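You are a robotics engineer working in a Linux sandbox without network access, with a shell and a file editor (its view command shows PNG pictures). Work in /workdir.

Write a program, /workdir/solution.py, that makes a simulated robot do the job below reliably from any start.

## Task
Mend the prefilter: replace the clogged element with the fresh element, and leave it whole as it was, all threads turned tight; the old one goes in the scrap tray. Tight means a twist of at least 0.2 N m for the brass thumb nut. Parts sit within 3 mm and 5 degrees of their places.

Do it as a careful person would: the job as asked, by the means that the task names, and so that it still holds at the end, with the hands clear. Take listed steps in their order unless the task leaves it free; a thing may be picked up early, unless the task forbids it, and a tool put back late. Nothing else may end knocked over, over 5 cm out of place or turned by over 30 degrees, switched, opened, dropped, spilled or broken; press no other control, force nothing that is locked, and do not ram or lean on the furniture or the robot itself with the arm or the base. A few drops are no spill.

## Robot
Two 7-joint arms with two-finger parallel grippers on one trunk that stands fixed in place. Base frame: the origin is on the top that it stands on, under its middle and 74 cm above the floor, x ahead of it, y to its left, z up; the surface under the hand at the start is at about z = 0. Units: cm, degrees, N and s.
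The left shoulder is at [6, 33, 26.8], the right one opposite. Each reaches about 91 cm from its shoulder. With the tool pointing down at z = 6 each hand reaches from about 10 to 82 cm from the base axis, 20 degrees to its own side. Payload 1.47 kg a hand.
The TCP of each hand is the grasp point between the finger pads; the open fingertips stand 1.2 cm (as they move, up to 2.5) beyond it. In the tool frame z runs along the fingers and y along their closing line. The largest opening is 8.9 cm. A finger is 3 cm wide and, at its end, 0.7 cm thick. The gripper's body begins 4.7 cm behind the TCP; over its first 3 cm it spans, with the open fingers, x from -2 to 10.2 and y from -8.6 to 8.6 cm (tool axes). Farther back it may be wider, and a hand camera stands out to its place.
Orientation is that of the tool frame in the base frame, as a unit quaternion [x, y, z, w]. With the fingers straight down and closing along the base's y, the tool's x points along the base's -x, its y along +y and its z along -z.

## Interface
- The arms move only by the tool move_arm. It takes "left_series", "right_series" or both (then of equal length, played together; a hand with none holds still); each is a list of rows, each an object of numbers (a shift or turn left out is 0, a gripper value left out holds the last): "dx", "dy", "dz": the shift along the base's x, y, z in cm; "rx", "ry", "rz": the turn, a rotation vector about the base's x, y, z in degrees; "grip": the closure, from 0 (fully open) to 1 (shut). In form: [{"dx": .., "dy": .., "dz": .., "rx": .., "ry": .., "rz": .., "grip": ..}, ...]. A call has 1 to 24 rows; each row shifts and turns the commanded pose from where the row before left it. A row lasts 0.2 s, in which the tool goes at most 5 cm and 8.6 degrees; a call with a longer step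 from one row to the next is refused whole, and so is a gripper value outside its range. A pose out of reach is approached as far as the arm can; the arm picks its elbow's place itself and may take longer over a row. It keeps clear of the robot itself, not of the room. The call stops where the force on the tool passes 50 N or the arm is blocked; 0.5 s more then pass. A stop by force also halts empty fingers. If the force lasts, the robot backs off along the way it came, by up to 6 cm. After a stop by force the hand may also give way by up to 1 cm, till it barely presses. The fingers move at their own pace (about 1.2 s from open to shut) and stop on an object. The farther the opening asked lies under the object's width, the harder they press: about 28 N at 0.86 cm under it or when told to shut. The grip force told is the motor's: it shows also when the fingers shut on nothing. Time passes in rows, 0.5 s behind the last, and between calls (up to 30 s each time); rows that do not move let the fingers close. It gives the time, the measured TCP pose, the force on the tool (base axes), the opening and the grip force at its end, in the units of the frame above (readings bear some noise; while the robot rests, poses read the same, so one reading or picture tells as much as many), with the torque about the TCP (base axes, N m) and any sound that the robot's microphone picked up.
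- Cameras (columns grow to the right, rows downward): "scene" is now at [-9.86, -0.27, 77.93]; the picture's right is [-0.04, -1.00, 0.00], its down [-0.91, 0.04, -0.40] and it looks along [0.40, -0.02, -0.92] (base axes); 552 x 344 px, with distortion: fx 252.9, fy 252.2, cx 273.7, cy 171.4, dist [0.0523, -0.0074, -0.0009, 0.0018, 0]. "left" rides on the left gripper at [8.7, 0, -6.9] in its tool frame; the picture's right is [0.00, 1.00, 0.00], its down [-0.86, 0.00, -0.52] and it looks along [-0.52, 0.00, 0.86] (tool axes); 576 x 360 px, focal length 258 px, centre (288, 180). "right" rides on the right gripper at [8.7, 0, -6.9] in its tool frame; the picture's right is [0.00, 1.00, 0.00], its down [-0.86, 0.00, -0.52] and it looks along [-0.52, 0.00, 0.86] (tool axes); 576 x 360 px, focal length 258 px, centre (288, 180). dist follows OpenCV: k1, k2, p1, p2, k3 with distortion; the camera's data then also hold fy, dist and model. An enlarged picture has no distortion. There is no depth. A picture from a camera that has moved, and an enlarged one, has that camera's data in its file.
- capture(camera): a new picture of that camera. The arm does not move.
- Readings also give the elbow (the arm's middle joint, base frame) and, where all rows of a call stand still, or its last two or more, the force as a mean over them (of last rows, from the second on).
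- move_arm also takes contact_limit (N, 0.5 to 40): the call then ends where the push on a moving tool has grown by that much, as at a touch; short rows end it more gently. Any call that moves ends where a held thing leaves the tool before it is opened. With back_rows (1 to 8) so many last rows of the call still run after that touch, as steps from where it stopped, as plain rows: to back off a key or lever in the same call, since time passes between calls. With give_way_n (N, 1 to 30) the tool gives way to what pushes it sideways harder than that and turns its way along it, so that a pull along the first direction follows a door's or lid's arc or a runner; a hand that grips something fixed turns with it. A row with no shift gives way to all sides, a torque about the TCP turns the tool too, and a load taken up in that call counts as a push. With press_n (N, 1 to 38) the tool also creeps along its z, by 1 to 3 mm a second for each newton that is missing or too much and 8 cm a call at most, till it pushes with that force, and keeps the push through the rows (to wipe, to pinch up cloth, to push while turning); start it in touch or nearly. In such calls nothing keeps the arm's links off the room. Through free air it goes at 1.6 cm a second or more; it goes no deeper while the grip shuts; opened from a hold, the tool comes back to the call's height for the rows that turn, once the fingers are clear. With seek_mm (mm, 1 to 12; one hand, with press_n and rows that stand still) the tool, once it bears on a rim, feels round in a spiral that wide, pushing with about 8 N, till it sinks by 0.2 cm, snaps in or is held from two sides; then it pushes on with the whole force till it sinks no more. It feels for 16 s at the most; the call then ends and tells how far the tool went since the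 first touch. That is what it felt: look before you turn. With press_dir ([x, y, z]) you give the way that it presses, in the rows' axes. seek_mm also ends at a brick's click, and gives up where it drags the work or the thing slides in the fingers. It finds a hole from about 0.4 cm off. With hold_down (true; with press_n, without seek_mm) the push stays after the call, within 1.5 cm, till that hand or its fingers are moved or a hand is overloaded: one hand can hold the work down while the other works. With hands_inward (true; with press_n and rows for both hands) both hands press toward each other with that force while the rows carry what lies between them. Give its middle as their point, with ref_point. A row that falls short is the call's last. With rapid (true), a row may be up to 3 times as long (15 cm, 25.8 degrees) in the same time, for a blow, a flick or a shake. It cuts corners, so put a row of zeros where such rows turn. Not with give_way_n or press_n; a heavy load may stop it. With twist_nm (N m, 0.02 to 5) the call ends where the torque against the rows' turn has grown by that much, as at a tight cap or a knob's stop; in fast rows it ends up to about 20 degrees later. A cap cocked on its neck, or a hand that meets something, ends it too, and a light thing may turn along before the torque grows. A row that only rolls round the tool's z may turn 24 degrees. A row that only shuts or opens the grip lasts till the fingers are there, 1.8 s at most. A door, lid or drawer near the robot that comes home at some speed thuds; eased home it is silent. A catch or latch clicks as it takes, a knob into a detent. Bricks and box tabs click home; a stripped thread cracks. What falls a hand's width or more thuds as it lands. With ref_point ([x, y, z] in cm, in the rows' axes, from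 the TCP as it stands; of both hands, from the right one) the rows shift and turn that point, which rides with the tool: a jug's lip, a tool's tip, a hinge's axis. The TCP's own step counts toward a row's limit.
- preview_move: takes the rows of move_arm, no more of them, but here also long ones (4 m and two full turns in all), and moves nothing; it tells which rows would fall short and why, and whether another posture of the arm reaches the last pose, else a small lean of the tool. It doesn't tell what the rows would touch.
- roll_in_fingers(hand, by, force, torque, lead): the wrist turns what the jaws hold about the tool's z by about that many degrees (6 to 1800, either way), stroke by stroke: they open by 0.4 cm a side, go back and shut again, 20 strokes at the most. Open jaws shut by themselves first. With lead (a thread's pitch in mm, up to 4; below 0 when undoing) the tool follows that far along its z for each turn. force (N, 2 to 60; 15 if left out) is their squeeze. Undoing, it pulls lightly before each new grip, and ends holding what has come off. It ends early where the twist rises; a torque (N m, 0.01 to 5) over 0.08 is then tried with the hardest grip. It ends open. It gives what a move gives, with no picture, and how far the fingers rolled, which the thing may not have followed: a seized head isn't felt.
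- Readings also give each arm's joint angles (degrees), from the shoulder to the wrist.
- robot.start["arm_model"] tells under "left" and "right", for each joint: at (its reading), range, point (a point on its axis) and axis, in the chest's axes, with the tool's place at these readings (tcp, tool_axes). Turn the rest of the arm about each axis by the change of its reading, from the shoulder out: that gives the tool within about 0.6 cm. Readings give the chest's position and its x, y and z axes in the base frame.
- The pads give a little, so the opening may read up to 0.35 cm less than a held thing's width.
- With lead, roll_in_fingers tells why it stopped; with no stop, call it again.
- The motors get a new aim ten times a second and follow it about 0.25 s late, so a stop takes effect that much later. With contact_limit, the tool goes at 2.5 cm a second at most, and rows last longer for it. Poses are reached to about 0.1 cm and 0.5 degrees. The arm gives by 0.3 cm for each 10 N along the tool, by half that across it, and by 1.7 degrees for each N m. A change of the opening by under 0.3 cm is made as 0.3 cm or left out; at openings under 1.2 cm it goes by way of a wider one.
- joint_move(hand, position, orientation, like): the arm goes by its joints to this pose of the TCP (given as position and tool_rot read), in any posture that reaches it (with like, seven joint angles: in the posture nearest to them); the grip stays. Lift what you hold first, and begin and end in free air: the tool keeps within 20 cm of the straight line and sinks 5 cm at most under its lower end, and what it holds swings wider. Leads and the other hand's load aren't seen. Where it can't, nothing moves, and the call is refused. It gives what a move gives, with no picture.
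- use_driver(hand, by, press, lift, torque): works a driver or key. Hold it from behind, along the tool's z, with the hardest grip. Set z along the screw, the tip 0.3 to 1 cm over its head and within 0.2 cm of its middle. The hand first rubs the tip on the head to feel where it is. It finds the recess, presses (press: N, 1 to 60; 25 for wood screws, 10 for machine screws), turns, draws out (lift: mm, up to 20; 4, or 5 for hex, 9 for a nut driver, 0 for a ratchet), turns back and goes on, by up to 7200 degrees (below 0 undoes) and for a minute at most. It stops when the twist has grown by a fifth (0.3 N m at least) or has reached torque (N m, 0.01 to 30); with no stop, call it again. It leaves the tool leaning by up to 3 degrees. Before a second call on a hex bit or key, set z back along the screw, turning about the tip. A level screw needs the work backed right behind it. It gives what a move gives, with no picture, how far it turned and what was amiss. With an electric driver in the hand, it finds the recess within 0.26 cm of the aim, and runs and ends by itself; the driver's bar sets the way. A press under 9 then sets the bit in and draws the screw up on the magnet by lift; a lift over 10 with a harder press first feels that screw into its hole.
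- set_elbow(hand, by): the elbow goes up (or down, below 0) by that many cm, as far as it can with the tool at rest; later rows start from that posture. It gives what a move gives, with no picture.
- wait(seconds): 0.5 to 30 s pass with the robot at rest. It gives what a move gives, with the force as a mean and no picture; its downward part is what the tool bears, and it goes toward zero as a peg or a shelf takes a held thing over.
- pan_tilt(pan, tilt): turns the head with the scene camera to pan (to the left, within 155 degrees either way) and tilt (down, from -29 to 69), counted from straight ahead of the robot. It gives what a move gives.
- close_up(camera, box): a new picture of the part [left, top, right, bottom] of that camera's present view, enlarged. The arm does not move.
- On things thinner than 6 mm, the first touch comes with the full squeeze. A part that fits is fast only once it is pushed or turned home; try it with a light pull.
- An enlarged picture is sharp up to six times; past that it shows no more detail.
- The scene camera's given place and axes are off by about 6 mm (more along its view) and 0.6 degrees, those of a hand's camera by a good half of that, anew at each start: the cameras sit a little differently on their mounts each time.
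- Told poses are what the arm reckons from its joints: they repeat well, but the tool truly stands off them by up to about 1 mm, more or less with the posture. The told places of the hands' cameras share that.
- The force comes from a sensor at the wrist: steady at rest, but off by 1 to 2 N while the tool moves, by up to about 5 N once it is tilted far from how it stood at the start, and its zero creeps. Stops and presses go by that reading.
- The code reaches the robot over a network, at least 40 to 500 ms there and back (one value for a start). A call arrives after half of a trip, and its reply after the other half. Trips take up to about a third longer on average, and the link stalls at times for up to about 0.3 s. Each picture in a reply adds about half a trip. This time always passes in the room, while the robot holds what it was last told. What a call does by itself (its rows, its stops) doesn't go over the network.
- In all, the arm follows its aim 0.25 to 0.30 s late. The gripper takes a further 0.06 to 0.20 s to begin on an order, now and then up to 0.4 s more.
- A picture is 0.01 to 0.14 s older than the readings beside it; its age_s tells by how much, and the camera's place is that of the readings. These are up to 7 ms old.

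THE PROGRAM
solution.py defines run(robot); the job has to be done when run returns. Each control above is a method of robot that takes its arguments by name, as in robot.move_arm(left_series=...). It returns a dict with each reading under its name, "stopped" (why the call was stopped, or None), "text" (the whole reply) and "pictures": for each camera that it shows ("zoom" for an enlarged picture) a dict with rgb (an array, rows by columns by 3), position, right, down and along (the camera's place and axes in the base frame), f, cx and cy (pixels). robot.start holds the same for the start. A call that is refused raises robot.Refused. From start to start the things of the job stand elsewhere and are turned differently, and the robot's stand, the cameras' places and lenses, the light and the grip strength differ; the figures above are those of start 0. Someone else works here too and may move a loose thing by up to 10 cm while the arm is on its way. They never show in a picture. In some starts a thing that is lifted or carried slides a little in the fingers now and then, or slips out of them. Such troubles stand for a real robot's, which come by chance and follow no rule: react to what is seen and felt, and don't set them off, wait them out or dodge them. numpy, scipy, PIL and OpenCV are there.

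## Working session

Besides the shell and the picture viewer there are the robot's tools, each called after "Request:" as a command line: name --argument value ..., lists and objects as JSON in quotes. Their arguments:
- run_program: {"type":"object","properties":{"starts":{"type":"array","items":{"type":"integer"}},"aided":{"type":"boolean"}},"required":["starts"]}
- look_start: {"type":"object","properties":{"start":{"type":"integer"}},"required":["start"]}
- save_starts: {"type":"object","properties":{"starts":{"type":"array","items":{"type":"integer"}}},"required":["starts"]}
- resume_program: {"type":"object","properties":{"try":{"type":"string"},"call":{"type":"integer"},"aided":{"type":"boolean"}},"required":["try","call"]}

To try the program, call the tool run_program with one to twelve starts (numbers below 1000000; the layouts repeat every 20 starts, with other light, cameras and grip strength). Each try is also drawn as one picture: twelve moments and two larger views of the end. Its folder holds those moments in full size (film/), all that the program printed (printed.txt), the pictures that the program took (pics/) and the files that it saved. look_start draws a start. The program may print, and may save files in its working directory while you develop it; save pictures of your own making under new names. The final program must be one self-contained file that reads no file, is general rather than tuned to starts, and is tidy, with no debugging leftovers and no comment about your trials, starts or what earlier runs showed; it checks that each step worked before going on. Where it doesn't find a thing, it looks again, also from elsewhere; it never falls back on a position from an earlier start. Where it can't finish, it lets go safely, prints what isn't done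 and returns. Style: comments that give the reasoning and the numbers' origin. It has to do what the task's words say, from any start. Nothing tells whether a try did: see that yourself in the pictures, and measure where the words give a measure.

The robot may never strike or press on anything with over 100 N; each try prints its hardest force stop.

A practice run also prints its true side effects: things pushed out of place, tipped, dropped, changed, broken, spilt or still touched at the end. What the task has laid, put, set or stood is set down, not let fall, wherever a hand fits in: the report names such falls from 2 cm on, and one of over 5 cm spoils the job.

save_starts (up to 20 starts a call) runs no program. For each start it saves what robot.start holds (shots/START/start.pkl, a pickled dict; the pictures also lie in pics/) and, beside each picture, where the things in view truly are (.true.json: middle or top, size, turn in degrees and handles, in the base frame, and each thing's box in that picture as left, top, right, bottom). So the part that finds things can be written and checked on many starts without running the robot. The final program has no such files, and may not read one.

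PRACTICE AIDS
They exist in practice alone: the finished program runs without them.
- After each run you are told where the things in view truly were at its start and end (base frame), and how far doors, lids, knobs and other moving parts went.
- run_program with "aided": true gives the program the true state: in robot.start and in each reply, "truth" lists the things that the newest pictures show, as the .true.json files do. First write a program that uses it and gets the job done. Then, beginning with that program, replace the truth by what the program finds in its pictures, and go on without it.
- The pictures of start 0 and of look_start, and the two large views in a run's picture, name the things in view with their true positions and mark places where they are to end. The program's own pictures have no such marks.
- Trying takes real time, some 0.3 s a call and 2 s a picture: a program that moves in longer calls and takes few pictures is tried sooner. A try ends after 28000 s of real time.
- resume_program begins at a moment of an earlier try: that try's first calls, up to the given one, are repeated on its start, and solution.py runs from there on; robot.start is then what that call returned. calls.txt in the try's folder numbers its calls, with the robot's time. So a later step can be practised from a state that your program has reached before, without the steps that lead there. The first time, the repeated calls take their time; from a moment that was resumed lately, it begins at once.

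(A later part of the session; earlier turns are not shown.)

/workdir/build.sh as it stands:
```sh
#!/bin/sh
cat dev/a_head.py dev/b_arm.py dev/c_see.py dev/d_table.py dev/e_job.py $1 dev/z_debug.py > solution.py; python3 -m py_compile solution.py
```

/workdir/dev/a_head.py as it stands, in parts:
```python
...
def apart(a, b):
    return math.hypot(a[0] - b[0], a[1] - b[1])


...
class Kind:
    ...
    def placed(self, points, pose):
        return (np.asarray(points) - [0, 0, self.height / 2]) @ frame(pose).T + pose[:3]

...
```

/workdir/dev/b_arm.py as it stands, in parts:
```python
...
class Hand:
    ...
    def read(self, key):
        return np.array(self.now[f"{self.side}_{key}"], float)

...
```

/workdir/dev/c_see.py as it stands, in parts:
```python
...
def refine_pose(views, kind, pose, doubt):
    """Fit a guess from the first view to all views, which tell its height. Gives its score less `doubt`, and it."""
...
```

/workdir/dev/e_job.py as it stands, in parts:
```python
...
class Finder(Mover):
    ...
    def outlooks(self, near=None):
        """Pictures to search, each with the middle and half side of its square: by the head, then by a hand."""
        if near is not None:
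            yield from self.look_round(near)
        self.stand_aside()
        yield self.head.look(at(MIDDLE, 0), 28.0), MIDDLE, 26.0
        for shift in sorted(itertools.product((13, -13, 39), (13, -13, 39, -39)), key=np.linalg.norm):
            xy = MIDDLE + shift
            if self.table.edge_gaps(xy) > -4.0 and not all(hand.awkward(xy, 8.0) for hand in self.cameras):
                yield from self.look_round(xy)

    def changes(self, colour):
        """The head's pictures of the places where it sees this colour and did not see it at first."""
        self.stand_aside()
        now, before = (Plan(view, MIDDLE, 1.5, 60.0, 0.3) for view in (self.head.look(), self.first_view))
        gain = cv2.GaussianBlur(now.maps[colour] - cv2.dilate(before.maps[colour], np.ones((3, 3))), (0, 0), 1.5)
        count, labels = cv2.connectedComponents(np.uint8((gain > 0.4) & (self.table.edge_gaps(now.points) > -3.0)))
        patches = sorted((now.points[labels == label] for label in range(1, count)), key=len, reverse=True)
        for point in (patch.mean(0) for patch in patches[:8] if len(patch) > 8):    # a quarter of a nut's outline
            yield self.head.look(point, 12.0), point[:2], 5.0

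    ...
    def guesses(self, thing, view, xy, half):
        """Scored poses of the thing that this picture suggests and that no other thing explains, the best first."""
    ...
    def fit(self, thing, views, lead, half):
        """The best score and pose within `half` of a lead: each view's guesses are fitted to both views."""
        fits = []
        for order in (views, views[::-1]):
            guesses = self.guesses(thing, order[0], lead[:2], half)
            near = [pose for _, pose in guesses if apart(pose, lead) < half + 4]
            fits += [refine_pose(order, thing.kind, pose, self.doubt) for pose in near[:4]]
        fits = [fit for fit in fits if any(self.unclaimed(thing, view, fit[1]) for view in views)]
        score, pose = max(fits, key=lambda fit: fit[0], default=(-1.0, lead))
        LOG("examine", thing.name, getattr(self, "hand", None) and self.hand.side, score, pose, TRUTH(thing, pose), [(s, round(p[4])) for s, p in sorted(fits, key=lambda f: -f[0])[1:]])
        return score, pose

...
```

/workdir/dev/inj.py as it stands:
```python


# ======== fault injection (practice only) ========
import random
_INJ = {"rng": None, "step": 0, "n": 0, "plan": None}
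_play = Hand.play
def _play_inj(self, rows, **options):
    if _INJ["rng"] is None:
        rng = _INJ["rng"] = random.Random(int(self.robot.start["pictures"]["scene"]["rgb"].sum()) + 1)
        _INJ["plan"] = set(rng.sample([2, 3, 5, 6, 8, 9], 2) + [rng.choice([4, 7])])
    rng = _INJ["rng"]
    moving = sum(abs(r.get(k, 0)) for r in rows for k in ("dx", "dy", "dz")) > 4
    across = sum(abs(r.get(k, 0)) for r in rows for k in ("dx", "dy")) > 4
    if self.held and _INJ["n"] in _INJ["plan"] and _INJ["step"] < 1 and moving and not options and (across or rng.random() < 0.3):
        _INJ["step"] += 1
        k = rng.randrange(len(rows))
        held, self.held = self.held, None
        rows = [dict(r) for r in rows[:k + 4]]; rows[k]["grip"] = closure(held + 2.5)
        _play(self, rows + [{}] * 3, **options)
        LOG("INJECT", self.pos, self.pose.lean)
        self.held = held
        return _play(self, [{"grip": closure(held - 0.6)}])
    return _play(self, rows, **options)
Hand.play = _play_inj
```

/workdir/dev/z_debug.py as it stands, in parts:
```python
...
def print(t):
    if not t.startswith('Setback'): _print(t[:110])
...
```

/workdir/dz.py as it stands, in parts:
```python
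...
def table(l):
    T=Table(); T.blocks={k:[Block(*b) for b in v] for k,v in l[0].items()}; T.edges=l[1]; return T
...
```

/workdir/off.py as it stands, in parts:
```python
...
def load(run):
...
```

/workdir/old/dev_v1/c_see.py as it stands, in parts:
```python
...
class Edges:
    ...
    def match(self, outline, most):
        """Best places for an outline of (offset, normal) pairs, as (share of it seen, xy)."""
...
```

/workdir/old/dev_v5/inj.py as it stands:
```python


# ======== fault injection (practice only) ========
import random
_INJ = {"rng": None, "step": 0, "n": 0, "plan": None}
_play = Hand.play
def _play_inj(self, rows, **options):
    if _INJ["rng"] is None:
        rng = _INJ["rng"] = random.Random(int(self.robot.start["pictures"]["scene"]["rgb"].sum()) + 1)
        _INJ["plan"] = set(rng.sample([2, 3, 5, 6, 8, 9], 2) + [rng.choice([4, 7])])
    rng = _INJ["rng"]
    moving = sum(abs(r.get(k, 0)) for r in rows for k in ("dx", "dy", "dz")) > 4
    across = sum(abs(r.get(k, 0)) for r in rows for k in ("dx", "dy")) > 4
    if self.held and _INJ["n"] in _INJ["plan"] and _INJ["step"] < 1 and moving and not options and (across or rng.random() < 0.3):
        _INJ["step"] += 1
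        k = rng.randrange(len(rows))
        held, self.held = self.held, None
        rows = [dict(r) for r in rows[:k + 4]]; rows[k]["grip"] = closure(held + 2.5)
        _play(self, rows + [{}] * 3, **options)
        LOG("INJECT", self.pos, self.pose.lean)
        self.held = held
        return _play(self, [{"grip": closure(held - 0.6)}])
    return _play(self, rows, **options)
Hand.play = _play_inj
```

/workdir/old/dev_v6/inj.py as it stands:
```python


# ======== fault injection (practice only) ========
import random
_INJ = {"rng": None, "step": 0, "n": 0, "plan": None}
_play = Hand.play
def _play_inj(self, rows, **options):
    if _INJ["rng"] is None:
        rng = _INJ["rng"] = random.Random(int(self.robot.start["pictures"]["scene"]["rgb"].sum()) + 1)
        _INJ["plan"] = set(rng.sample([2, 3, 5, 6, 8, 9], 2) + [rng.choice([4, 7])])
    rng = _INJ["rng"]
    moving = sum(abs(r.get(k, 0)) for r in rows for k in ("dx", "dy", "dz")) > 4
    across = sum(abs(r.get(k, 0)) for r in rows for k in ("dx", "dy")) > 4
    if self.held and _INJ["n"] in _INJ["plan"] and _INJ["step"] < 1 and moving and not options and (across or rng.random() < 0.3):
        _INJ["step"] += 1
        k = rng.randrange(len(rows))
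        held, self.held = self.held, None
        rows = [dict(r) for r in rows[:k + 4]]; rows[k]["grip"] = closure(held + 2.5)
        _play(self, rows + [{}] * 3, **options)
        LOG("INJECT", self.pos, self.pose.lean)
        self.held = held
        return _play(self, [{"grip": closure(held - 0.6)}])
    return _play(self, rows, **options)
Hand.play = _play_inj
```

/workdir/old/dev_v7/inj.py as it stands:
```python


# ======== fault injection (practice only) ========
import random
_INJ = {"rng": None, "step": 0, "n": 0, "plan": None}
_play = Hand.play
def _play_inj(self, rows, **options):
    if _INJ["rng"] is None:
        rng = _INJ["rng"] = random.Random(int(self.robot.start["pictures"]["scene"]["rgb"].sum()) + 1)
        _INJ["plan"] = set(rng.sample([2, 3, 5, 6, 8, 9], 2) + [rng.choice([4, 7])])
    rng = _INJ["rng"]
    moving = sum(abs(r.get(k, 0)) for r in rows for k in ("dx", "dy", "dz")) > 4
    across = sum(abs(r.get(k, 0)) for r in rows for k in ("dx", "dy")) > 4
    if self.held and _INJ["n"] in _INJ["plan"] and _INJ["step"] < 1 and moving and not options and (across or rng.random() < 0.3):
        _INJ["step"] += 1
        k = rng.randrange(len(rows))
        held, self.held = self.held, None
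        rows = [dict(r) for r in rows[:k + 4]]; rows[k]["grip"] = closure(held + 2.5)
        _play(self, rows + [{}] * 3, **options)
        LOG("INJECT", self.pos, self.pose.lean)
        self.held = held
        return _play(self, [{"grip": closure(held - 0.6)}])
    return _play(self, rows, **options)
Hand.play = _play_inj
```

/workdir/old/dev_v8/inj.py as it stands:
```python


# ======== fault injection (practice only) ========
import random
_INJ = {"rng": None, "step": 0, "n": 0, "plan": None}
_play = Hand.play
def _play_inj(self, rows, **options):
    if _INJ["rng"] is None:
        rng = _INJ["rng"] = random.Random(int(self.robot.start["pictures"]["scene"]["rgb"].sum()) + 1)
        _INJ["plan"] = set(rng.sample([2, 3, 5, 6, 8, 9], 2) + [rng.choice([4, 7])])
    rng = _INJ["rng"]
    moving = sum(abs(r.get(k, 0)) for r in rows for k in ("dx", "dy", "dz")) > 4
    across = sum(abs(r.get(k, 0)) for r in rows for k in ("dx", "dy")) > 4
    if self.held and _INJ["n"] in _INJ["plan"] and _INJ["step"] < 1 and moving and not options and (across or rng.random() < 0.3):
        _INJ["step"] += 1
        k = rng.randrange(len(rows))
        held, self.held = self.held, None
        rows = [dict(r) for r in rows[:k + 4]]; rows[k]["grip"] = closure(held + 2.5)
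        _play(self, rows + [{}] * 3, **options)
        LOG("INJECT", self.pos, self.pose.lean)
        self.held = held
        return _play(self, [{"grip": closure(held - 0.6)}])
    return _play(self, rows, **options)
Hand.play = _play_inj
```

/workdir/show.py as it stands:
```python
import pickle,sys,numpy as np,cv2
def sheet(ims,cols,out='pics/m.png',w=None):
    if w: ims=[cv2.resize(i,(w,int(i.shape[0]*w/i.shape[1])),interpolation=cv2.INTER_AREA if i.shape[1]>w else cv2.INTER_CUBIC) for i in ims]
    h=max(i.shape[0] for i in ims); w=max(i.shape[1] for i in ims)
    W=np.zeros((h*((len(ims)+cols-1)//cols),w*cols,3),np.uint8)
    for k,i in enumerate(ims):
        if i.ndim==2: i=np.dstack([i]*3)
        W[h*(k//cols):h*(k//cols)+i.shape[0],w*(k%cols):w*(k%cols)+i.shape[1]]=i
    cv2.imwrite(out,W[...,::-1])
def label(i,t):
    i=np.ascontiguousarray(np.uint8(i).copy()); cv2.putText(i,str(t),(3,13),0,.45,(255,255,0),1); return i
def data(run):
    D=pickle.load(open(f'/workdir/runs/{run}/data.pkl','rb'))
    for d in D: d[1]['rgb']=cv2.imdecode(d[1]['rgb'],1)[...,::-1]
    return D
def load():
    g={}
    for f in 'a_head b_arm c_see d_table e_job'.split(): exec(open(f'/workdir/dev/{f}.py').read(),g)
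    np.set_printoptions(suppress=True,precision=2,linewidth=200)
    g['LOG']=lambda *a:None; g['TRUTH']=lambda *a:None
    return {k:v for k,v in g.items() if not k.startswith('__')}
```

```bash
cd /workdir && cat > t47.py <<'E'
import glob,re,numpy as np
n=lambda s:[float(x) for x in re.findall(r'-?\d+\.?\d*',s)]
rows=[]
for f in sorted(glob.glob('runs/0[3-6]*/log.txt')):
    L=open(f).read().split('\n'); what=None; src=None; dst=None
    for i,l in enumerate(L):
        m=re.match(r'\s*(\d+)\s+[\d.]+ +(.*)',l)
        if not m: continue
        r=m[2]
        if r.startswith('grip '): what=r.split('[')[0].split()[-2]; phase='lift'; sq='True' in r
        if r.startswith('unscrewed'): what='nut'; phase='off'; sq=True
        if r.startswith('go_over'): dst=n(r)[1:4]; phase='go' if what else None
        if r.startswith('TROUBLE') and 'slipped' in r and what=='nut':
            inj=any('INJECT' in x for x in L[i-3:i]); thud=any('thud' in x for x in L[i-2:i+2])
            pos=n([x for x in L[i-3:i] if 'INJECT' in x][0].split('INJECT')[1])[:3] if inj else None
            ex=[x for x in L[i:i+60] if 'examine' in x]
            last=n(ex[0].split('[')[1])[:2] if ex else None
            tr=None
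            for x in ex:
                if 'TRUE (' in x: tr=n(x.split('TRUE')[1])[:5]; break
            nxt=[x for x in L[i+1:] if re.search(r' grip |unscrewed|not in sight',x)][:1]
            rows.append((f[5:17],m[1],inj,phase,sq,thud,last,tr,'LOST' if nxt and 'sight' in nxt[0] else ''))
        if r.startswith(('put_down','insert','TROUBLE')): what=None
for inj in (False,True):
    print('injected' if inj else 'natural')
    d=[]
    for r in rows:
        if r[2]==inj:
            dist=np.hypot(r[6][0]-r[7][0],r[6][1]-r[7][1]) if r[6] and r[7] else np.nan
            d.append(99 if r[8] else dist)
            if not inj: print('  ',r[0],r[1],r[3],r[4],'thud' if r[5] else '-',round(dist,1),r[7] and r[7][4],r[8])
    print(len(d),np.sort(np.round(d)))
E
python3 t47.py
```

```text
natural
   032_start24/ 73 go True - 0.0 0.0 
   032_start26/ 72 go True thud 16.1 0.0 
   032_start26/ 357 go True thud 16.2 0.0 LOST
   032_start31/ 614 lift True - 0.1 0.0 
   034_start27/ 206 go False thud 7.2 180.0 
   034_start27/ 773 go False - 20.7 0.0 LOST
   034_start31/ 89 go True - 9.1 0.0 
   037_start31/ 79 go True thud 9.3 0.0 LOST
   039_start100 368 go True - 4.6 180.0 
   043_start212 74 go True - 0.1 0.0 
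   043_start214 76 go True thud 11.9 0.0 
   043_start216 78 go True thud 13.6 0.0 
   043_start219 161 go True thud 20.8 50.0 
   043_start219 195 go False - 7.0 180.0 
   043_start219 237 go False thud 5.5 90.0 
   043_start219 277 lift False - 0.0 90.0 
   047_start229 349 lift True - 0.0 0.0 
   047_start229 474 go True - 14.5 180.0 
   047_start229 576 go False - 10.5 0.0 
   051_start216 78 go True thud 16.5 0.0 LOST
   051_start223 80 go True - 7.9 180.0 
   055_start243 97 go True - 0.1 0.0 
   055_start247 336 go True thud 8.1 180.0 
   058_start260 126 go True - 0.1 90.0 
   060_start260 126 go True thud 0.1 50.0 
   060_start260 695 go False - nan None 
   060_start265 78 go True - 0.0 50.0 
   060_start265 547 lift True - 0.0 0.0 
   060_start311 183 go False thud 8.6 90.0 
   060_start315 542 go False thud 9.0 0.0 
   060_start315 647 lift True - 0.1 0.0 
   061_start333 312 lift False - 0.2 50.0 
   061_start333 343 lift False - 0.1 54.0 
   061_start335 345 go True - 0.0 180.0 
   061_start335 482 go False thud 9.3 50.0 
   061_start335 525 lift False thud 13.5 0.0 LOST
   062_start343 79 go True thud 12.0 0.0 
   062_start343 898 go True thud 9.4 90.0 
   062_start343 961 go False - 21.3 90.0 
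   062_start343 1028 lift False - 1.3 90.0 
   062_start343 1118 go False thud 0.0 180.0 
41 [ 0.  0.  0.  0.  0.  0.  0.  0.  0.  0.  0.  0.  0.  0.  0.  1.  5.  6.
  7.  7.  8.  8.  9.  9.  9.  9.  9. 11. 12. 12. 14. 15. 16. 21. 21. 99.
 99. 99. 99. 99. nan]
injected
49 [ 0.  0.  0.  0.  0.  0.  1.  4.  4.  5.  7.  7.  8.  8.  9.  9.  9. 10.
 10. 10. 10. 10. 11. 11. 11. 11. 14. 14. 18. 18. 21. 25. 36. 39. 99. 99.
 99. 99. 99. 99. 99. 99. 99. 99. nan nan nan nan nan]
```

```bash
cd /workdir && grep -v guesses runs/062_start343/log.txt | awk '$1>=76 && $1<=300' | cut -c1-200 | awk '{k=$3 $4 $5; if (k==p) {c++; if (c<3) print} else {c=0; print}; p=k}' | head -70
```

```text
  76  164.2 unscrewed 14 0.00 2.60
  77  164.2 go_over 0 ([28.00 25.50 2.75] 69.39 -0.02) z 17.60 2
  79  169.8 TROUBLE it slipped out of the fingers
  80  171.3    ! move_arm heard: thud
  81  171.3    ? preview right hand would fall short: row 4, 5, 6 (row 4: the arm would meet the other arm; short by 0.3 cm and 5.0 degrees; no clear posture reaches the last pose from here; it does w
  82  171.3    ? preview right hand would fall short: row 5, 6, 7 (row 5: the arm would meet the other arm; short by 1.2 cm and 0.0 degrees; no clear posture reaches the last pose from here; it does w
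  83  171.3    ? preview right hand would fall short: row 5, 6, 7 (row 5: the arm would meet the other arm; short by 0.0 cm and 6.0 degrees; no clear posture reaches the last pose from here; it does w
  85  171.3 go_over 1 ([32.02 25.97 17.30] 7.00 0.00) z 17.30 2
  89  176.0    ? preview right hand would fall short: row 6, 7, 8 (row 6: the arm would meet the other arm; short by 0.3 cm and 5.0 degrees; no clear posture reaches the last pose from here; it does w
  90  176.0    ? preview right hand would fall short: row 7, 8, 9 (row 7: the arm would meet the other arm; short by 0.9 cm and 0.0 degrees; no clear posture reaches the last pose from here; it does w
  91  176.0    ? preview right hand would fall short: row 7, 8, 9 (row 7: the arm would meet the other arm; short by 0.0 cm and 6.0 degrees; no clear posture reaches the last pose from here; it does w
  93  176.0 go_over 1 ([26.88 29.31 17.30] 107.00 0.00) z 17.30 2
  96  182.3 examine first nut right -1.00 [28.05 25.48 0.90 0.00 0.00 0.00] (TRUE (29.90 13.60 12.30) -135.00 0) ()
  97  182.3    ? preview right hand would fall short: row 2 (row 2: the arm is stretched; short by 4.8 cm and 0.0 degrees; no clear posture reaches the last pose from here; it does with the tool turne
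  98  182.3 go_over 0 ([28.00 6.00 36.00] 60.57 0.00) z 36.00 2
 101  189.1 repose ([30.00 -14.00 42.00] 38.37 0.00) [38.00 -30.00 0.00 113.00 -0.00 97.00 0.00] [38.00 -30.00 0.00 113.00 0.00 97.00 -0.00] [-2.00 -39.00 55.00]
 104  189.1 go_over 0 ([25.38 31.21 17.30] 7.00 0.00) z 17.30 2
 109  197.4 go_over 0 ([23.53 23.21 17.30] -33.00 0.00) z 17.30 2
 111  200.7 examine first nut right 0.09 [13.22 29.81 1.36 210.00 90.00 0.00] (TRUE (13.20 29.90 1.30) -61.00 90) ((0.09 90) (0.02 45) (0.01 0) (0.01 53) (0.01 90) (-0.00 90) (-0.03 50))
 111  200.7   grips ((9.30 -98 -25 0) (9.93 -113 -25 0) (12.60 -83 -25 0) (14.31 -98 -25 0))
 112  200.7    ? preview right hand would fall short: row 5 (row 5: the arm would meet the robot's body; short by 3.0 cm and 0.0 degrees; no clear posture reaches the last pose from here)
 113  200.7    ? preview right hand would fall short: row 6 (row 6: the arm would meet the robot's body; short by 3.1 cm and 0.0 degrees; no clear posture reaches the last pose from here)
 114  200.7    ? preview right hand would fall short: row 2, 3, 6 (row 2: the arm would meet the other arm; short by 2.4 cm and 0.0 degrees; no clear posture reaches the last pose from here)
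 120  200.7 go_over 1 ([14.59 28.67 3.05] -30.00 -25) z 17.62 2
 126  218.9 grip first nut 1.79 [1.00 0.00 0.50] False 0 [57.00 43.00 23.00 98.00 14.00 36.00 92.00]
 127  220.0    ! move_arm right hand out of reach, approached as far as the arm can: row 2 (row 2: the arm would meet the robot's body; short by 0.4 cm and 
 128  220.0    ? preview right hand would fall short: row 1, 2, 3, 4, 5, 6, 7, 8, 9, 10, 11, 12, 13 (row 1: the arm would meet the robot's body; short by 7.3 cm and 0.0 degrees; another posture of the
 129  220.0    ? preview right hand would fall short: row 1, 2, 3, 4, 5, 6, 7, 8, 9, 10, 11, 12, 13, 14, 15 (row 1: the arm would meet the robot's body; short by 7.3 cm and 0.0 degrees; another postur
 130  220.0    ? preview right hand would fall short: row 1, 2, 3, 4 (row 1: the arm would meet the robot's body; short by 7.3 cm and 0.0 degrees; another posture of the arm reaches the last pose)
 244  220.0 TROUBLE the place is out of reach
 245  254.0    ! move_arm right hand out of reach, approached as far as the arm can: row 1 (row 1: the arm would meet the robot's body; short by 1.7 cm and 
 246  255.0    ! move_arm right hand out of reach, approached as far as the arm can: row 1 (row 1: the arm would meet the robot's body; short by 3.0 cm and 
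 247  255.9    ! move_arm right hand out of reach, approached as far as the arm can: row 1 (row 1: the arm would meet the robot's body; short by 3.0 cm and 
 250  259.6 repose ([20.50 17.14 30.00] -38.22 0.00) [74.00 8.00 0.00 95.00 -0.00 77.00 112.00] [71.00 8.00 3.00 95.00 -0.00 77.00 112.00] [9.00 -24.00 55.00]
 251  259.6 go_over 0 ([12.84 11.13 3.05] 168.94 -25) z 18.64 2
 256  282.4 put_down first nut right [14.50 10.50 1.29] 0.46 87.75 -25 [74.00 20.00 16.00 127.00 -43.00 47.00 -45.00] 7.50
 262  293.1 repose ([12.16 11.10 30.00] 166.85 0.00) [82.00 -7.00 -0.00 112.00 -0.00 74.00 -85.00] [78.00 -7.00 4.00 112.00 0.00 74.00 -85.00] [6.00 -31.00 56.00]
 262  293.1 DONE take the first nut off
 263  293.1 go_over 0 ([29.90 13.65 14.15] 146.87 0.00) z 17.30 2
 296  399.8 unscrewed 14 0.00 2.55
 297  399.8 go_over 0 ([26.50 -3.00 2.75] 25.65 -0.11) z 17.60 2
```

```bash
cd /workdir && python3 - <<'E'
from show import *
ims=[]
for run,a in (('062_start335',120),('062_start340',548),('062_start346',74)):
    D=data(run); H=[d for d in D if d[1]['dist'] is not None]
    print(run,[d[0] for d in H])
    first=H[0]; nxt=[d for d in H if d[0]>a][0]
    ims+=[label(cv2.resize(first[1]['rgb'],None,fx=1.5,fy=1.5),run+' first'),label(cv2.resize(nxt[1]['rgb'],None,fx=1.5,fy=1.5),nxt[0])]
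    print([ (t['name'],t.get('centre')) for t in nxt[2] if 'nut' in t['name']])
sheet(ims,2,w=828)
E
```

```text
062_start335 [9, 134, 213, 290]
[('brass thumb nut', [-5.6, 8.2, 0.9]), ('brass thumb nut', [23.5, -6.1, 0.9])]
062_start340 [8, 167, 300, 568, 678, 791]
[('brass thumb nut', [63.0, 29.9, 1.3]), ('brass thumb nut', [23.1, 6.9, 12.3])]
062_start346 [9, 88, 172, 256]
[('brass thumb nut', [26.4, 10.1, 12.3])]
```

View /workdir/pics/m.png

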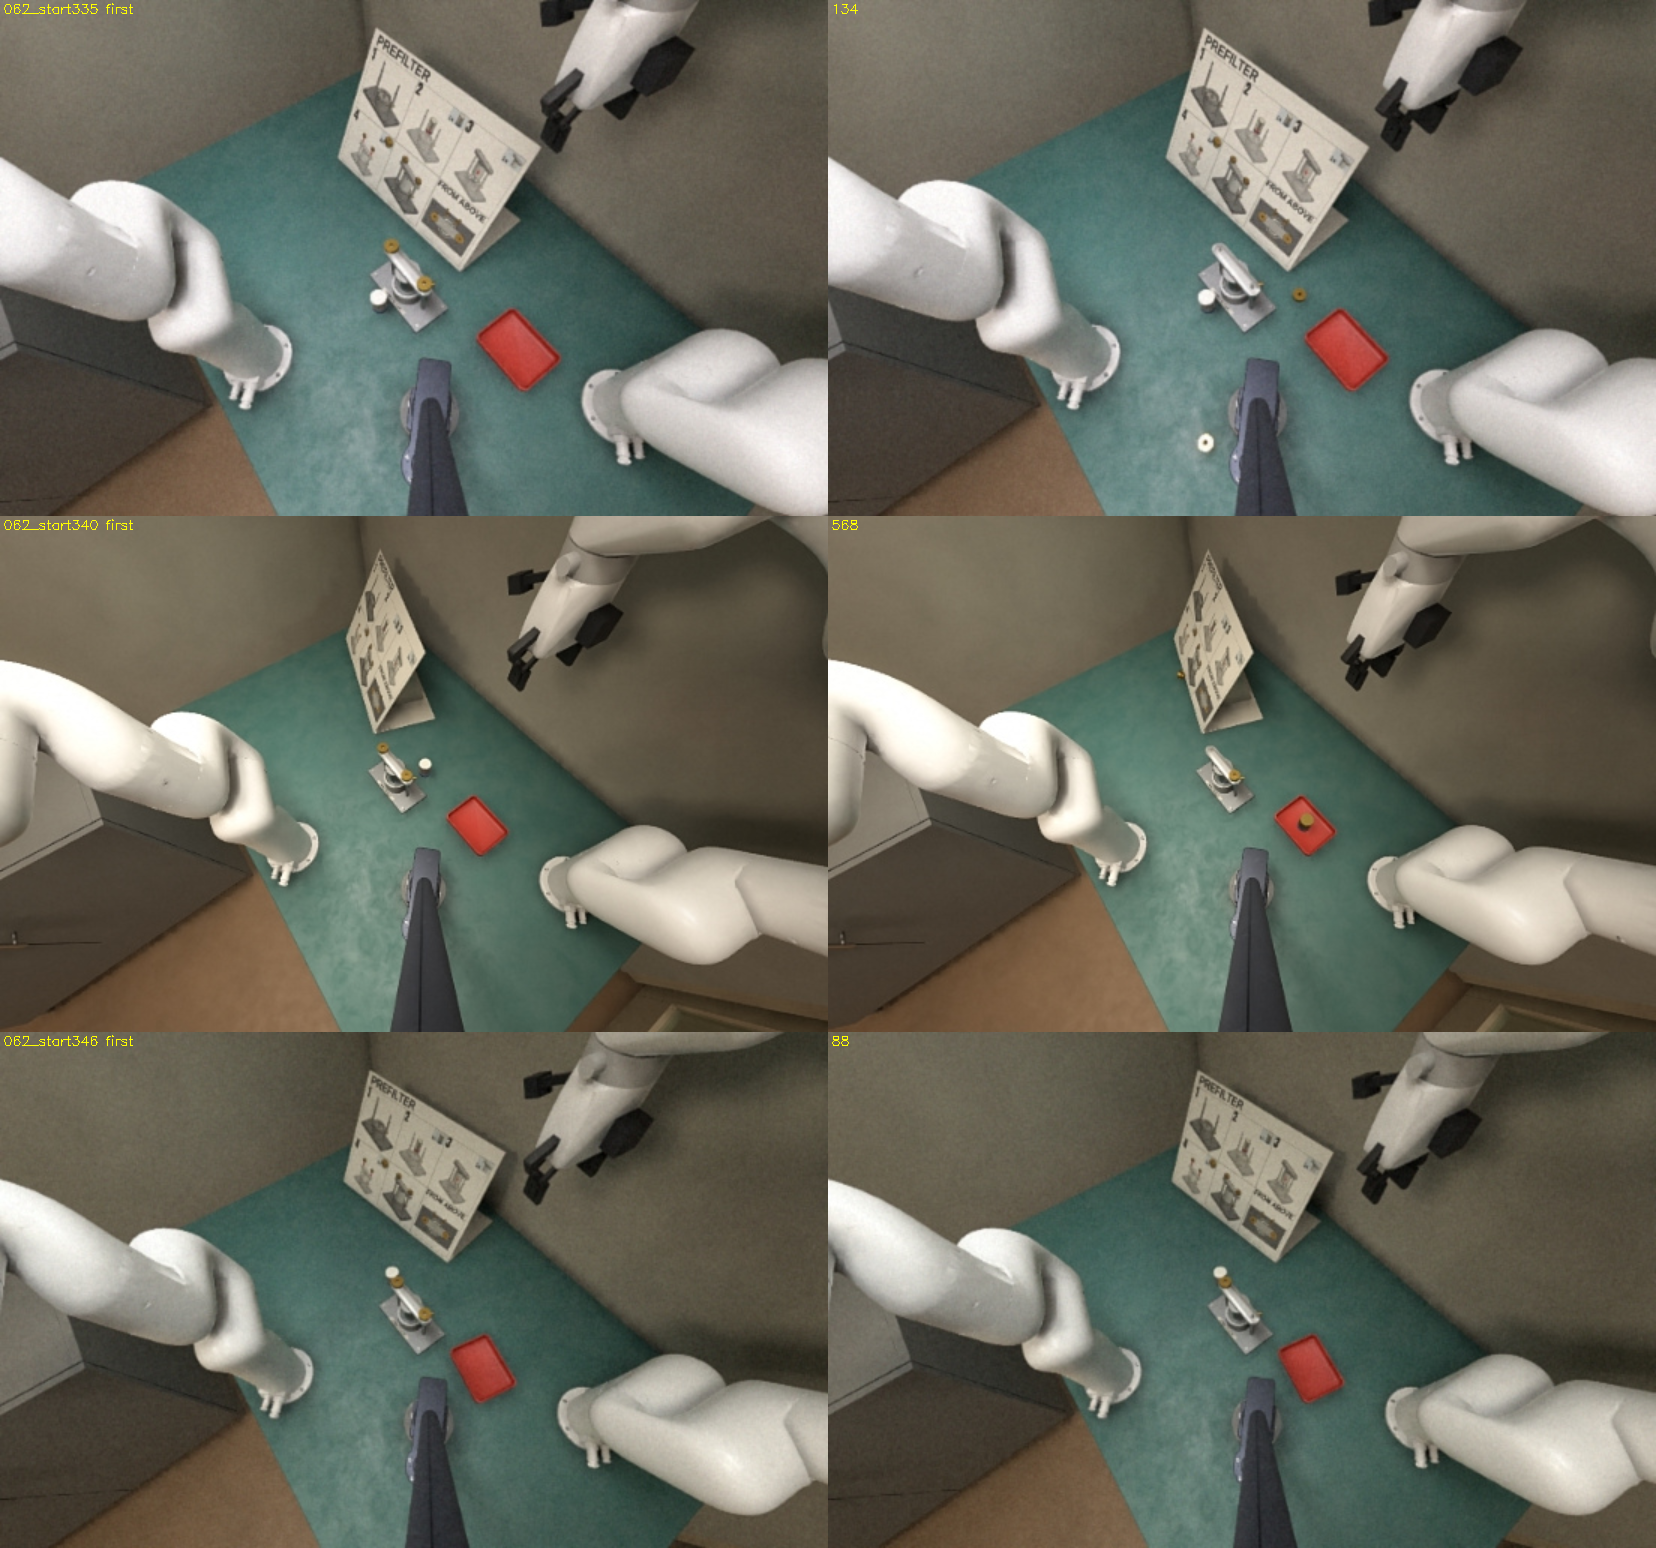

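```bash
cd /workdir && python3 - <<'E'
from show import *
D=data('062_start346'); ims=[label(d[1]['rgb'],d[0]) for d in D if 74<d[0]<=146]
print(len(ims), [(d[0],[t['centre'] for t in d[2] if 'nut' in t['name'] and t['centre'][2]<10]) for d in D if 74<d[0]<=312 and any('nut' in t['name'] and t['centre'][2]<10 for t in d[2])])
D=data('062_start340'); L=[d for d in D if 568<d[0]<=652 and any('nut' in t['name'] and t['centre'][2]<10 for t in d[2])]
ims=ims[3:]+[label(d[1]['rgb'],'340 %d'%d[0]) for d in L]
sheet(ims,4,w=440)
E
grep -v go_over runs/062_start340/log.txt | awk '$1>=566 && $1<=655' | cut -c1-230 | grep -v "preview\|repose" | head -40
```

```text
13 [(79, [[21.3, 50.6, 0.9]]), (82, [[21.3, 50.6, 0.9]]), (92, [[21.3, 50.6, 0.9]]), (124, [[21.3, 50.6, 0.9]]), (207, [[21.3, 50.6, 0.9]]), (291, [[21.3, 50.6, 0.9]])]
 569 1045.9   guesses second nut [18.92 -12.06] 5.00 ()
 570 1045.9   guesses second nut [63.14 30.75] 5.00 ((-0.01 [63.30 30.90 1.30 255.00 90.00]) (-0.02 [63.40 30.70 1.10 210.00 50.00]) (-0.02 [63.00 30.90 1.30 300.00 90.00]))
 578 1059.2   guesses second nut [63.34 30.85] 2.31 ((0.18 [62.90 29.40 1.30 75.00 90.00]) (0.12 [62.70 29.70 1.10 345.00 50.00]) (0.10 [63.00 29.40 1.50 105.00 140.00]))
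 578 1059.2   guesses second nut [63.34 30.85] 2.31 ((0.17 [62.30 30.30 1.30 75.00 90.00]) (0.14 [62.30 30.50 1.10 75.00 50.00]) (0.13 [62.10 30.70 1.10 315.00 50.00]))
 578 1059.2 examine second nut left -0.05 [63.05 29.66 1.79 69.54 90.00 0.00] (TRUE (63.00 29.90 1.30) 165.00 90) ((-0.05 90) (-0.07 50) (-0.07 0) (-0.08 0) (-0.08 50) (-0.08 42) (-0.12 140))
 587 1073.8   guesses second nut [29.82 13.67] 14.00 ((-0.22 [22.00 8.70 11.70 0.00 90.00]) (-0.29 [24.60 9.50 11.70 180.00 90.00]) (-0.30 [21.70 8.00 11.50 90.00 50.00]))
 592 1079.6   guesses second nut [28.00 6.00] 26.00 ((-0.32 [29.40 6.00 1.30 120.00 90.00]) (-0.33 [29.00 6.00 1.30 45.00 90.00]) (-0.35 [29.30 6.00 1.50 30.00 140.00]))
 596 1086.4   guesses second nut [41.00 19.00] 14.00 ((-0.31 [29.50 17.30 1.30 45.00 90.00]) (-0.33 [31.80 7.40 1.50 0.00 140.00]) (-0.33 [32.00 7.40 0.90 0.00 0.00]))
 601 1092.8   guesses second nut [41.00 -7.00] 14.00 ((-0.19 [27.40 6.70 1.10 210.00 50.00]) (-0.22 [27.30 6.80 1.30 90.00 90.00]) (-0.23 [27.00 6.40 1.50 30.00 140.00]))
 605 1097.8   guesses second nut [15.00 19.00] 14.00 ((-0.27 [27.70 6.90 1.30 135.00 90.00]) (-0.29 [27.90 8.00 1.30 315.00 90.00]) (-0.40 [23.60 8.80 1.30 345.00 90.00]))
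 608 1100.9   guesses second nut [15.00 -7.00] 14.00 ((-0.24 [15.00 -15.00 1.30 30.00 90.00]) (-0.24 [15.00 -15.00 1.50 30.00 140.00]) (-0.28 [15.00 -14.20 1.30 330.00 90.00]))
 617 1114.0   guesses second nut [41.00 45.00] 14.00 ()
 625 1124.3   guesses second nut [41.00 -33.00] 14.00 ()
 634 1138.1   guesses second nut [67.00 19.00] 14.00 ()
 642 1151.2   guesses second nut [67.00 -7.00] 14.00 ()
 652 1166.4   guesses second nut [67.00 45.00] 14.00 ((-0.00 [63.10 31.10 1.10 180.00 50.00]) (-0.01 [63.10 31.00 1.30 165.00 90.00]) (-0.02 [62.90 31.10 0.90 0.00 180.00]))
 652 1166.4 TROUBLE the second nut is not in sight
```

View /workdir/pics/m.png

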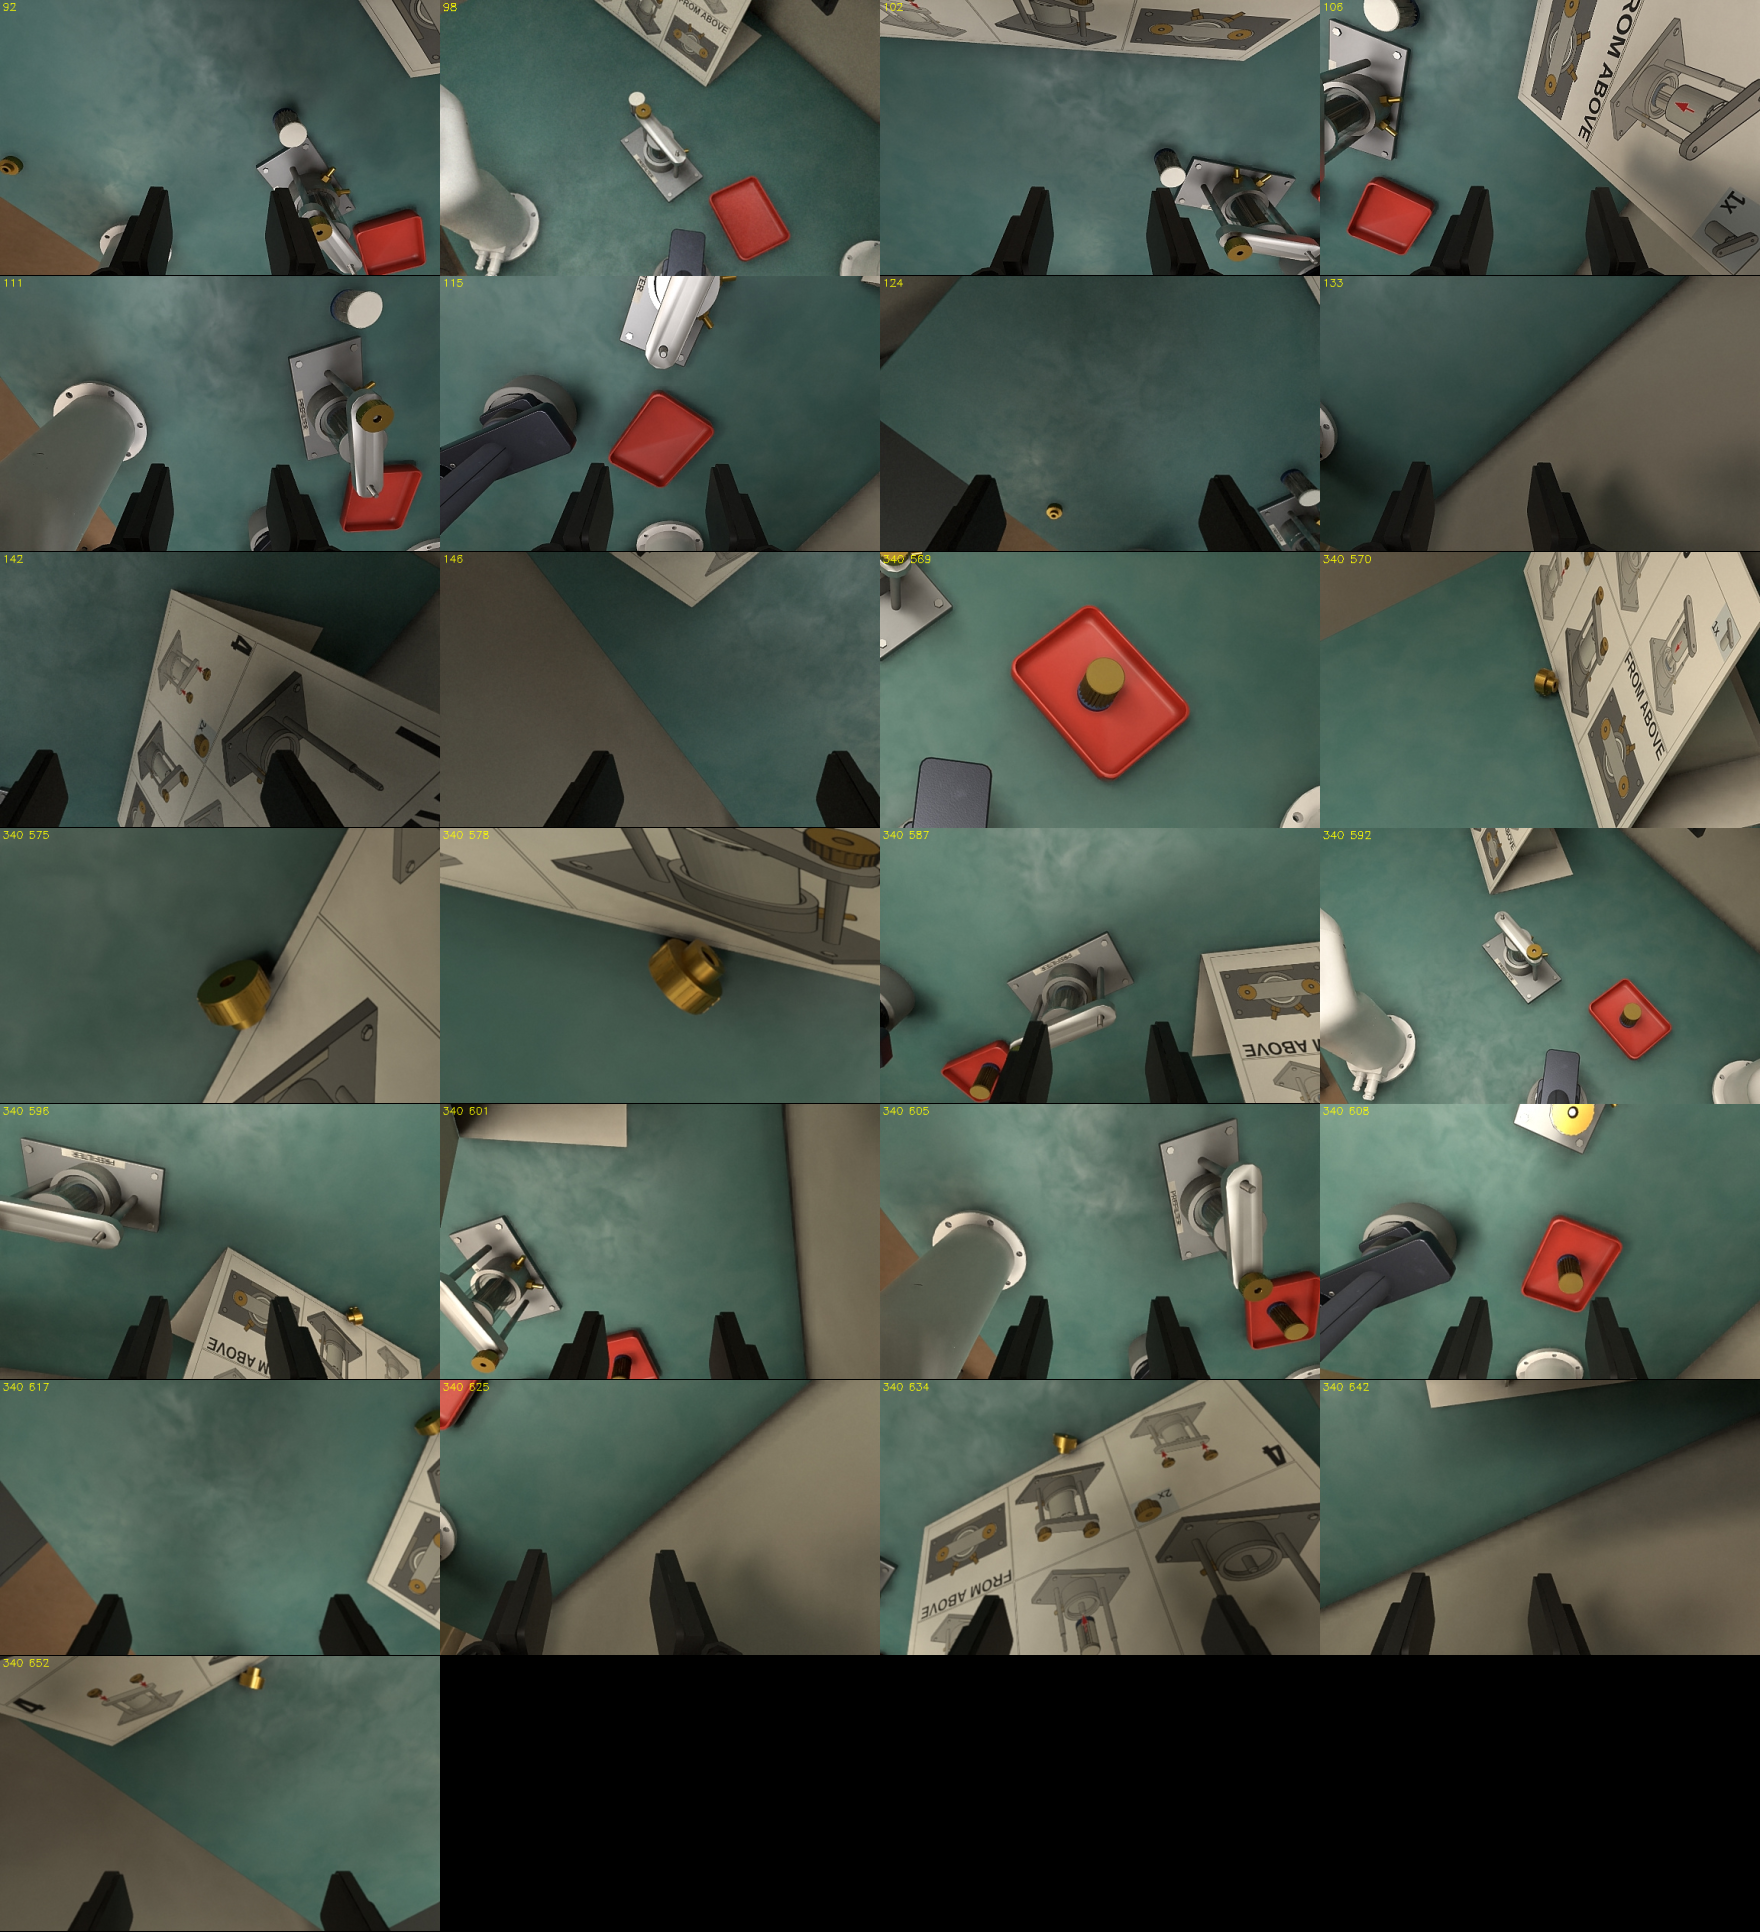

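```bash
cd /workdir && python3 - <<'E'
import glob,re,numpy as np
n=lambda s:[float(x) for x in re.findall(r'-?\d+\.?\d*',s)]
for f in sorted(glob.glob('runs/0[56]*/log.txt')):
    L=open(f).read().split('\n')
    for i,l in enumerate(L):
        a=re.match(r'\s*(\d+)\s+[\d.]+ examine (.*?) left (-?[\d.]+) \[(.*?)\] (.*)',l)
        if a and 'TRUE (' in a[5]:
            p=n(a[4]); t=n(a[5].split('((')[0]); e=np.hypot(p[0]-t[0],p[1]-t[1])
            g=[n(x.split('((')[1])[:3] if '((' in x else None for x in L[i-2:i]]
            if e<3: print(f[5:17],a[1],a[2].split()[-1],a[3],'err %.1f dz %.1f'%(e,p[2]-t[2]),'t',round(p[4]),t[4], [x and x[0] for x in g], all(g) and round(np.hypot(g[0][1]-g[1][1],g[0][2]-g[1][2]),1))
E
cat off.py | head -50
```

```text
058_start268 174 cover 0.19 err 0.1 dz -0.2 t 180 180.0 [0.2, 0.14] 0.0
062_start340 578 nut -0.05 err 0.2 dz 0.5 t 90 90.0 [0.18, 0.17] 1.1
062_start340 688 nut -0.05 err 0.2 dz 0.7 t 90 90.0 [0.16, 0.18] 1.3
062_start340 801 nut -0.00 err 0.6 dz 0.6 t 66 90.0 [0.2, 0.22] 1.4
062_start343 851 nut 0.20 err 0.1 dz 0.4 t 6 0.0 [0.31, 0.31] 0.5
"""offline Finder from a run's data"""
import numpy as np, re
from show import data
np.set_printoptions(suppress=True,precision=2,linewidth=200)
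def load(run):
    src=''.join(open('/workdir/dev/'+f).read() for f in ['a_head.py','b_arm.py','c_see.py','d_table.py','e_job.py'])
    g={'LOG':lambda *a:None,'TRUTH':lambda *a:None}; exec(src,g)
    D=data(run); log=open(f'/workdir/runs/{run}/log.txt').read()
    nums=lambda s:np.array([float(x) for x in re.findall(r'-?\d+\.\d+',s)])
    st=nums([l for l in log.split('\n') if ' studs ' in l][0].split('studs')[1])[:4].reshape(2,2)
    sv=nums([l for l in log.split('\n') if ' survey ' in l][0].split('survey')[1])
    F=g['Finder'].__new__(g['Finder']); F.table=T=g['Table'](); F.attempt=1; F.studs=list(st); F.things=[]
    v=g['View'](D[0][1],T.screens); T.chart(v.placed(v.origin+sv[-3:],v.axes)); T.note_filter(F.studs)
    def views(call): return [g['View'](d[1],T.screens) for d in D if d[0]<=call][-2:]
    return g,F,views
```

```bash
cd /workdir && python3 - <<'E'
p='dev/e_job.py'; s=open(p).read()
a=s[s.index('        fits = []\n        for order in (views, views[::-1]):'):s.index('        fits = [fit for fit in fits if any(')]
b='''        near = [[pose for _, pose in self.guesses(thing, view, lead[:2], half) if apart(pose, lead) < half + 4]
                for view in views]
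        starts = [(order, pose) for order, poses in zip((views, views[::-1]), near) for pose in poses[:4]]
        if self.hand is self.left and all(near) and apart(near[0][0], near[1][0]) < 1.6:
            # This camera's mount is not measured, so each view may be off by half of that; they are made to meet.
            shift = (near[1][0] - near[0][0]) * [0.5, 0.5, 0, 0, 0, 0]
            met = [view.placed(view.origin + side * shift[:3], view.axes) for view, side in zip(views, (1, -1))]
            starts.append((met, near[0][0] + shift))
        fits = [refine_pose(order, thing.kind, pose, self.doubt) for order, pose in starts]
'''
s=s.replace(a,b)
a='''        """The head's pictures of the places where it sees this colour and did not see it at first."""
'''
b='''        """The head's pictures of the places where it sees this colour, or a glare, and did not see it at first."""
'''
assert a in s; s=s.replace(a,b)
a='''        gain = cv2.GaussianBlur(now.maps[colour] - cv2.dilate(before.maps[colour], np.ones((3, 3))), (0, 0), 1.5)
'''
b='''        gain = np.max([cv2.GaussianBlur(now.maps[key] - cv2.dilate(before.maps[key], np.ones((3, 3))), (0, 0), 1.5)
                       for key in (colour, "pale")], 0)
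'''
assert a in s; s=s.replace(a,b)
a='itertools.product((13, -13, 39), (13, -13, 39, -39))'
b='itertools.product((15, -8, 39), (13, -13, 39, -39))'
assert a in s; s=s.replace(a,b)
open(p,'w').write(s)
E
cat > t48.py <<'E'
from off import *
import types,cv2
g,F,views=load('062_start340'); F.left=F.hand=types.SimpleNamespace(side='left')
t=g['Thing']('n',g['NUT'],'astray'); F.things=[t]
for c in (578,688,801):
    V=views(c)
    for v in V: v.screens=[]
    print(c,F.fit(t,V,np.array([63.3,30.85,1.3,0,90,0]),2.31))
for run,c in (('062_start335',134),('062_start340',568),('062_start346',88),('062_start347',133),('062_start343',102)):
    g,F,views=load(run); D=data(run); H=[d for d in D if d[1]['dist'] is not None]
    V=lambda d:g['View'](d[1],F.table.screens)
    log=open(f'/workdir/runs/{run}/log.txt').read(); sh=np.array([float(x) for x in re.findall(r'-?\d+\.\d+',[l for l in log.split('\n') if ' survey ' in l][0].split('survey')[1])][-3:])
    v0=V(H[0]); F.first_view=v0.placed(v0.origin+sh,v0.axes); now=[d for d in H if d[0]>=c-3][0]
    F.stand_aside=lambda:None; F.head=types.SimpleNamespace(look=lambda *a:V(now))
    t=g['Thing']('n',g['NUT'],'astray'); F.things=[t]
    print(run,[(xy.round(),[round(s,2) for s,_ in F.guesses(t,v,xy,h)[:1]]) for v,xy,h in F.changes('yellow')],[x['centre'] for x in now[2] if 'nut' in x['name']])
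E
python3 t48.py
```

```text
578 (np.float64(0.21026678917117725), array([62.6 , 29.8 ,  1.29, 72.09, 90.  ,  0.  ]))
688 (np.float64(0.21386803040857105), array([62.7 , 29.9 ,  1.29, 75.  , 90.  ,  0.  ]))
801 (np.float64(0.23483912737211993), array([62.85, 30.  ,  1.29, 75.  , 90.  ,  0.  ]))
062_start335 [(array([-6.,  7.]), [0.01]), (array([24., -6.]), [0.19]), (array([25.,  3.]), []), (array([32., 12.]), [])] [[-5.6, 8.2, 0.9], [23.5, -6.1, 0.9]]
062_start340 [(array([ 19., -12.]), [-0.02]), (array([63., 31.]), [-0.05]), (array([37., 16.]), [0.13])] [[63.0, 29.9, 1.3], [23.1, 6.9, 12.3]]
062_start346 [(array([25.,  3.]), [0.11])] [[26.4, 10.1, 12.3]]
062_start347 [(array([30., -8.]), [0.16]), (array([29.,  8.]), []), (array([37., 16.]), [])] [[86.4, 20.2, -73.1], [29.6, -7.4, 0.9]]
062_start343 [(array([13., 30.]), [0.0]), (array([29.,  8.]), [0.18])] [[29.9, 13.6, 12.3], [13.2, 29.9, 1.3]]
```

```bash
cd /workdir && cp -r dev old/dev_v9 && sed 's/_INJ\["plan"\] = set(rng.sample(\[2, 3, 5, 6, 8, 9\], 2) + \[rng.choice(\[4, 7\])\])/&/' dev/inj.py > /dev/null; ./build.sh dev/inj.py
```

```text
(no output)
```

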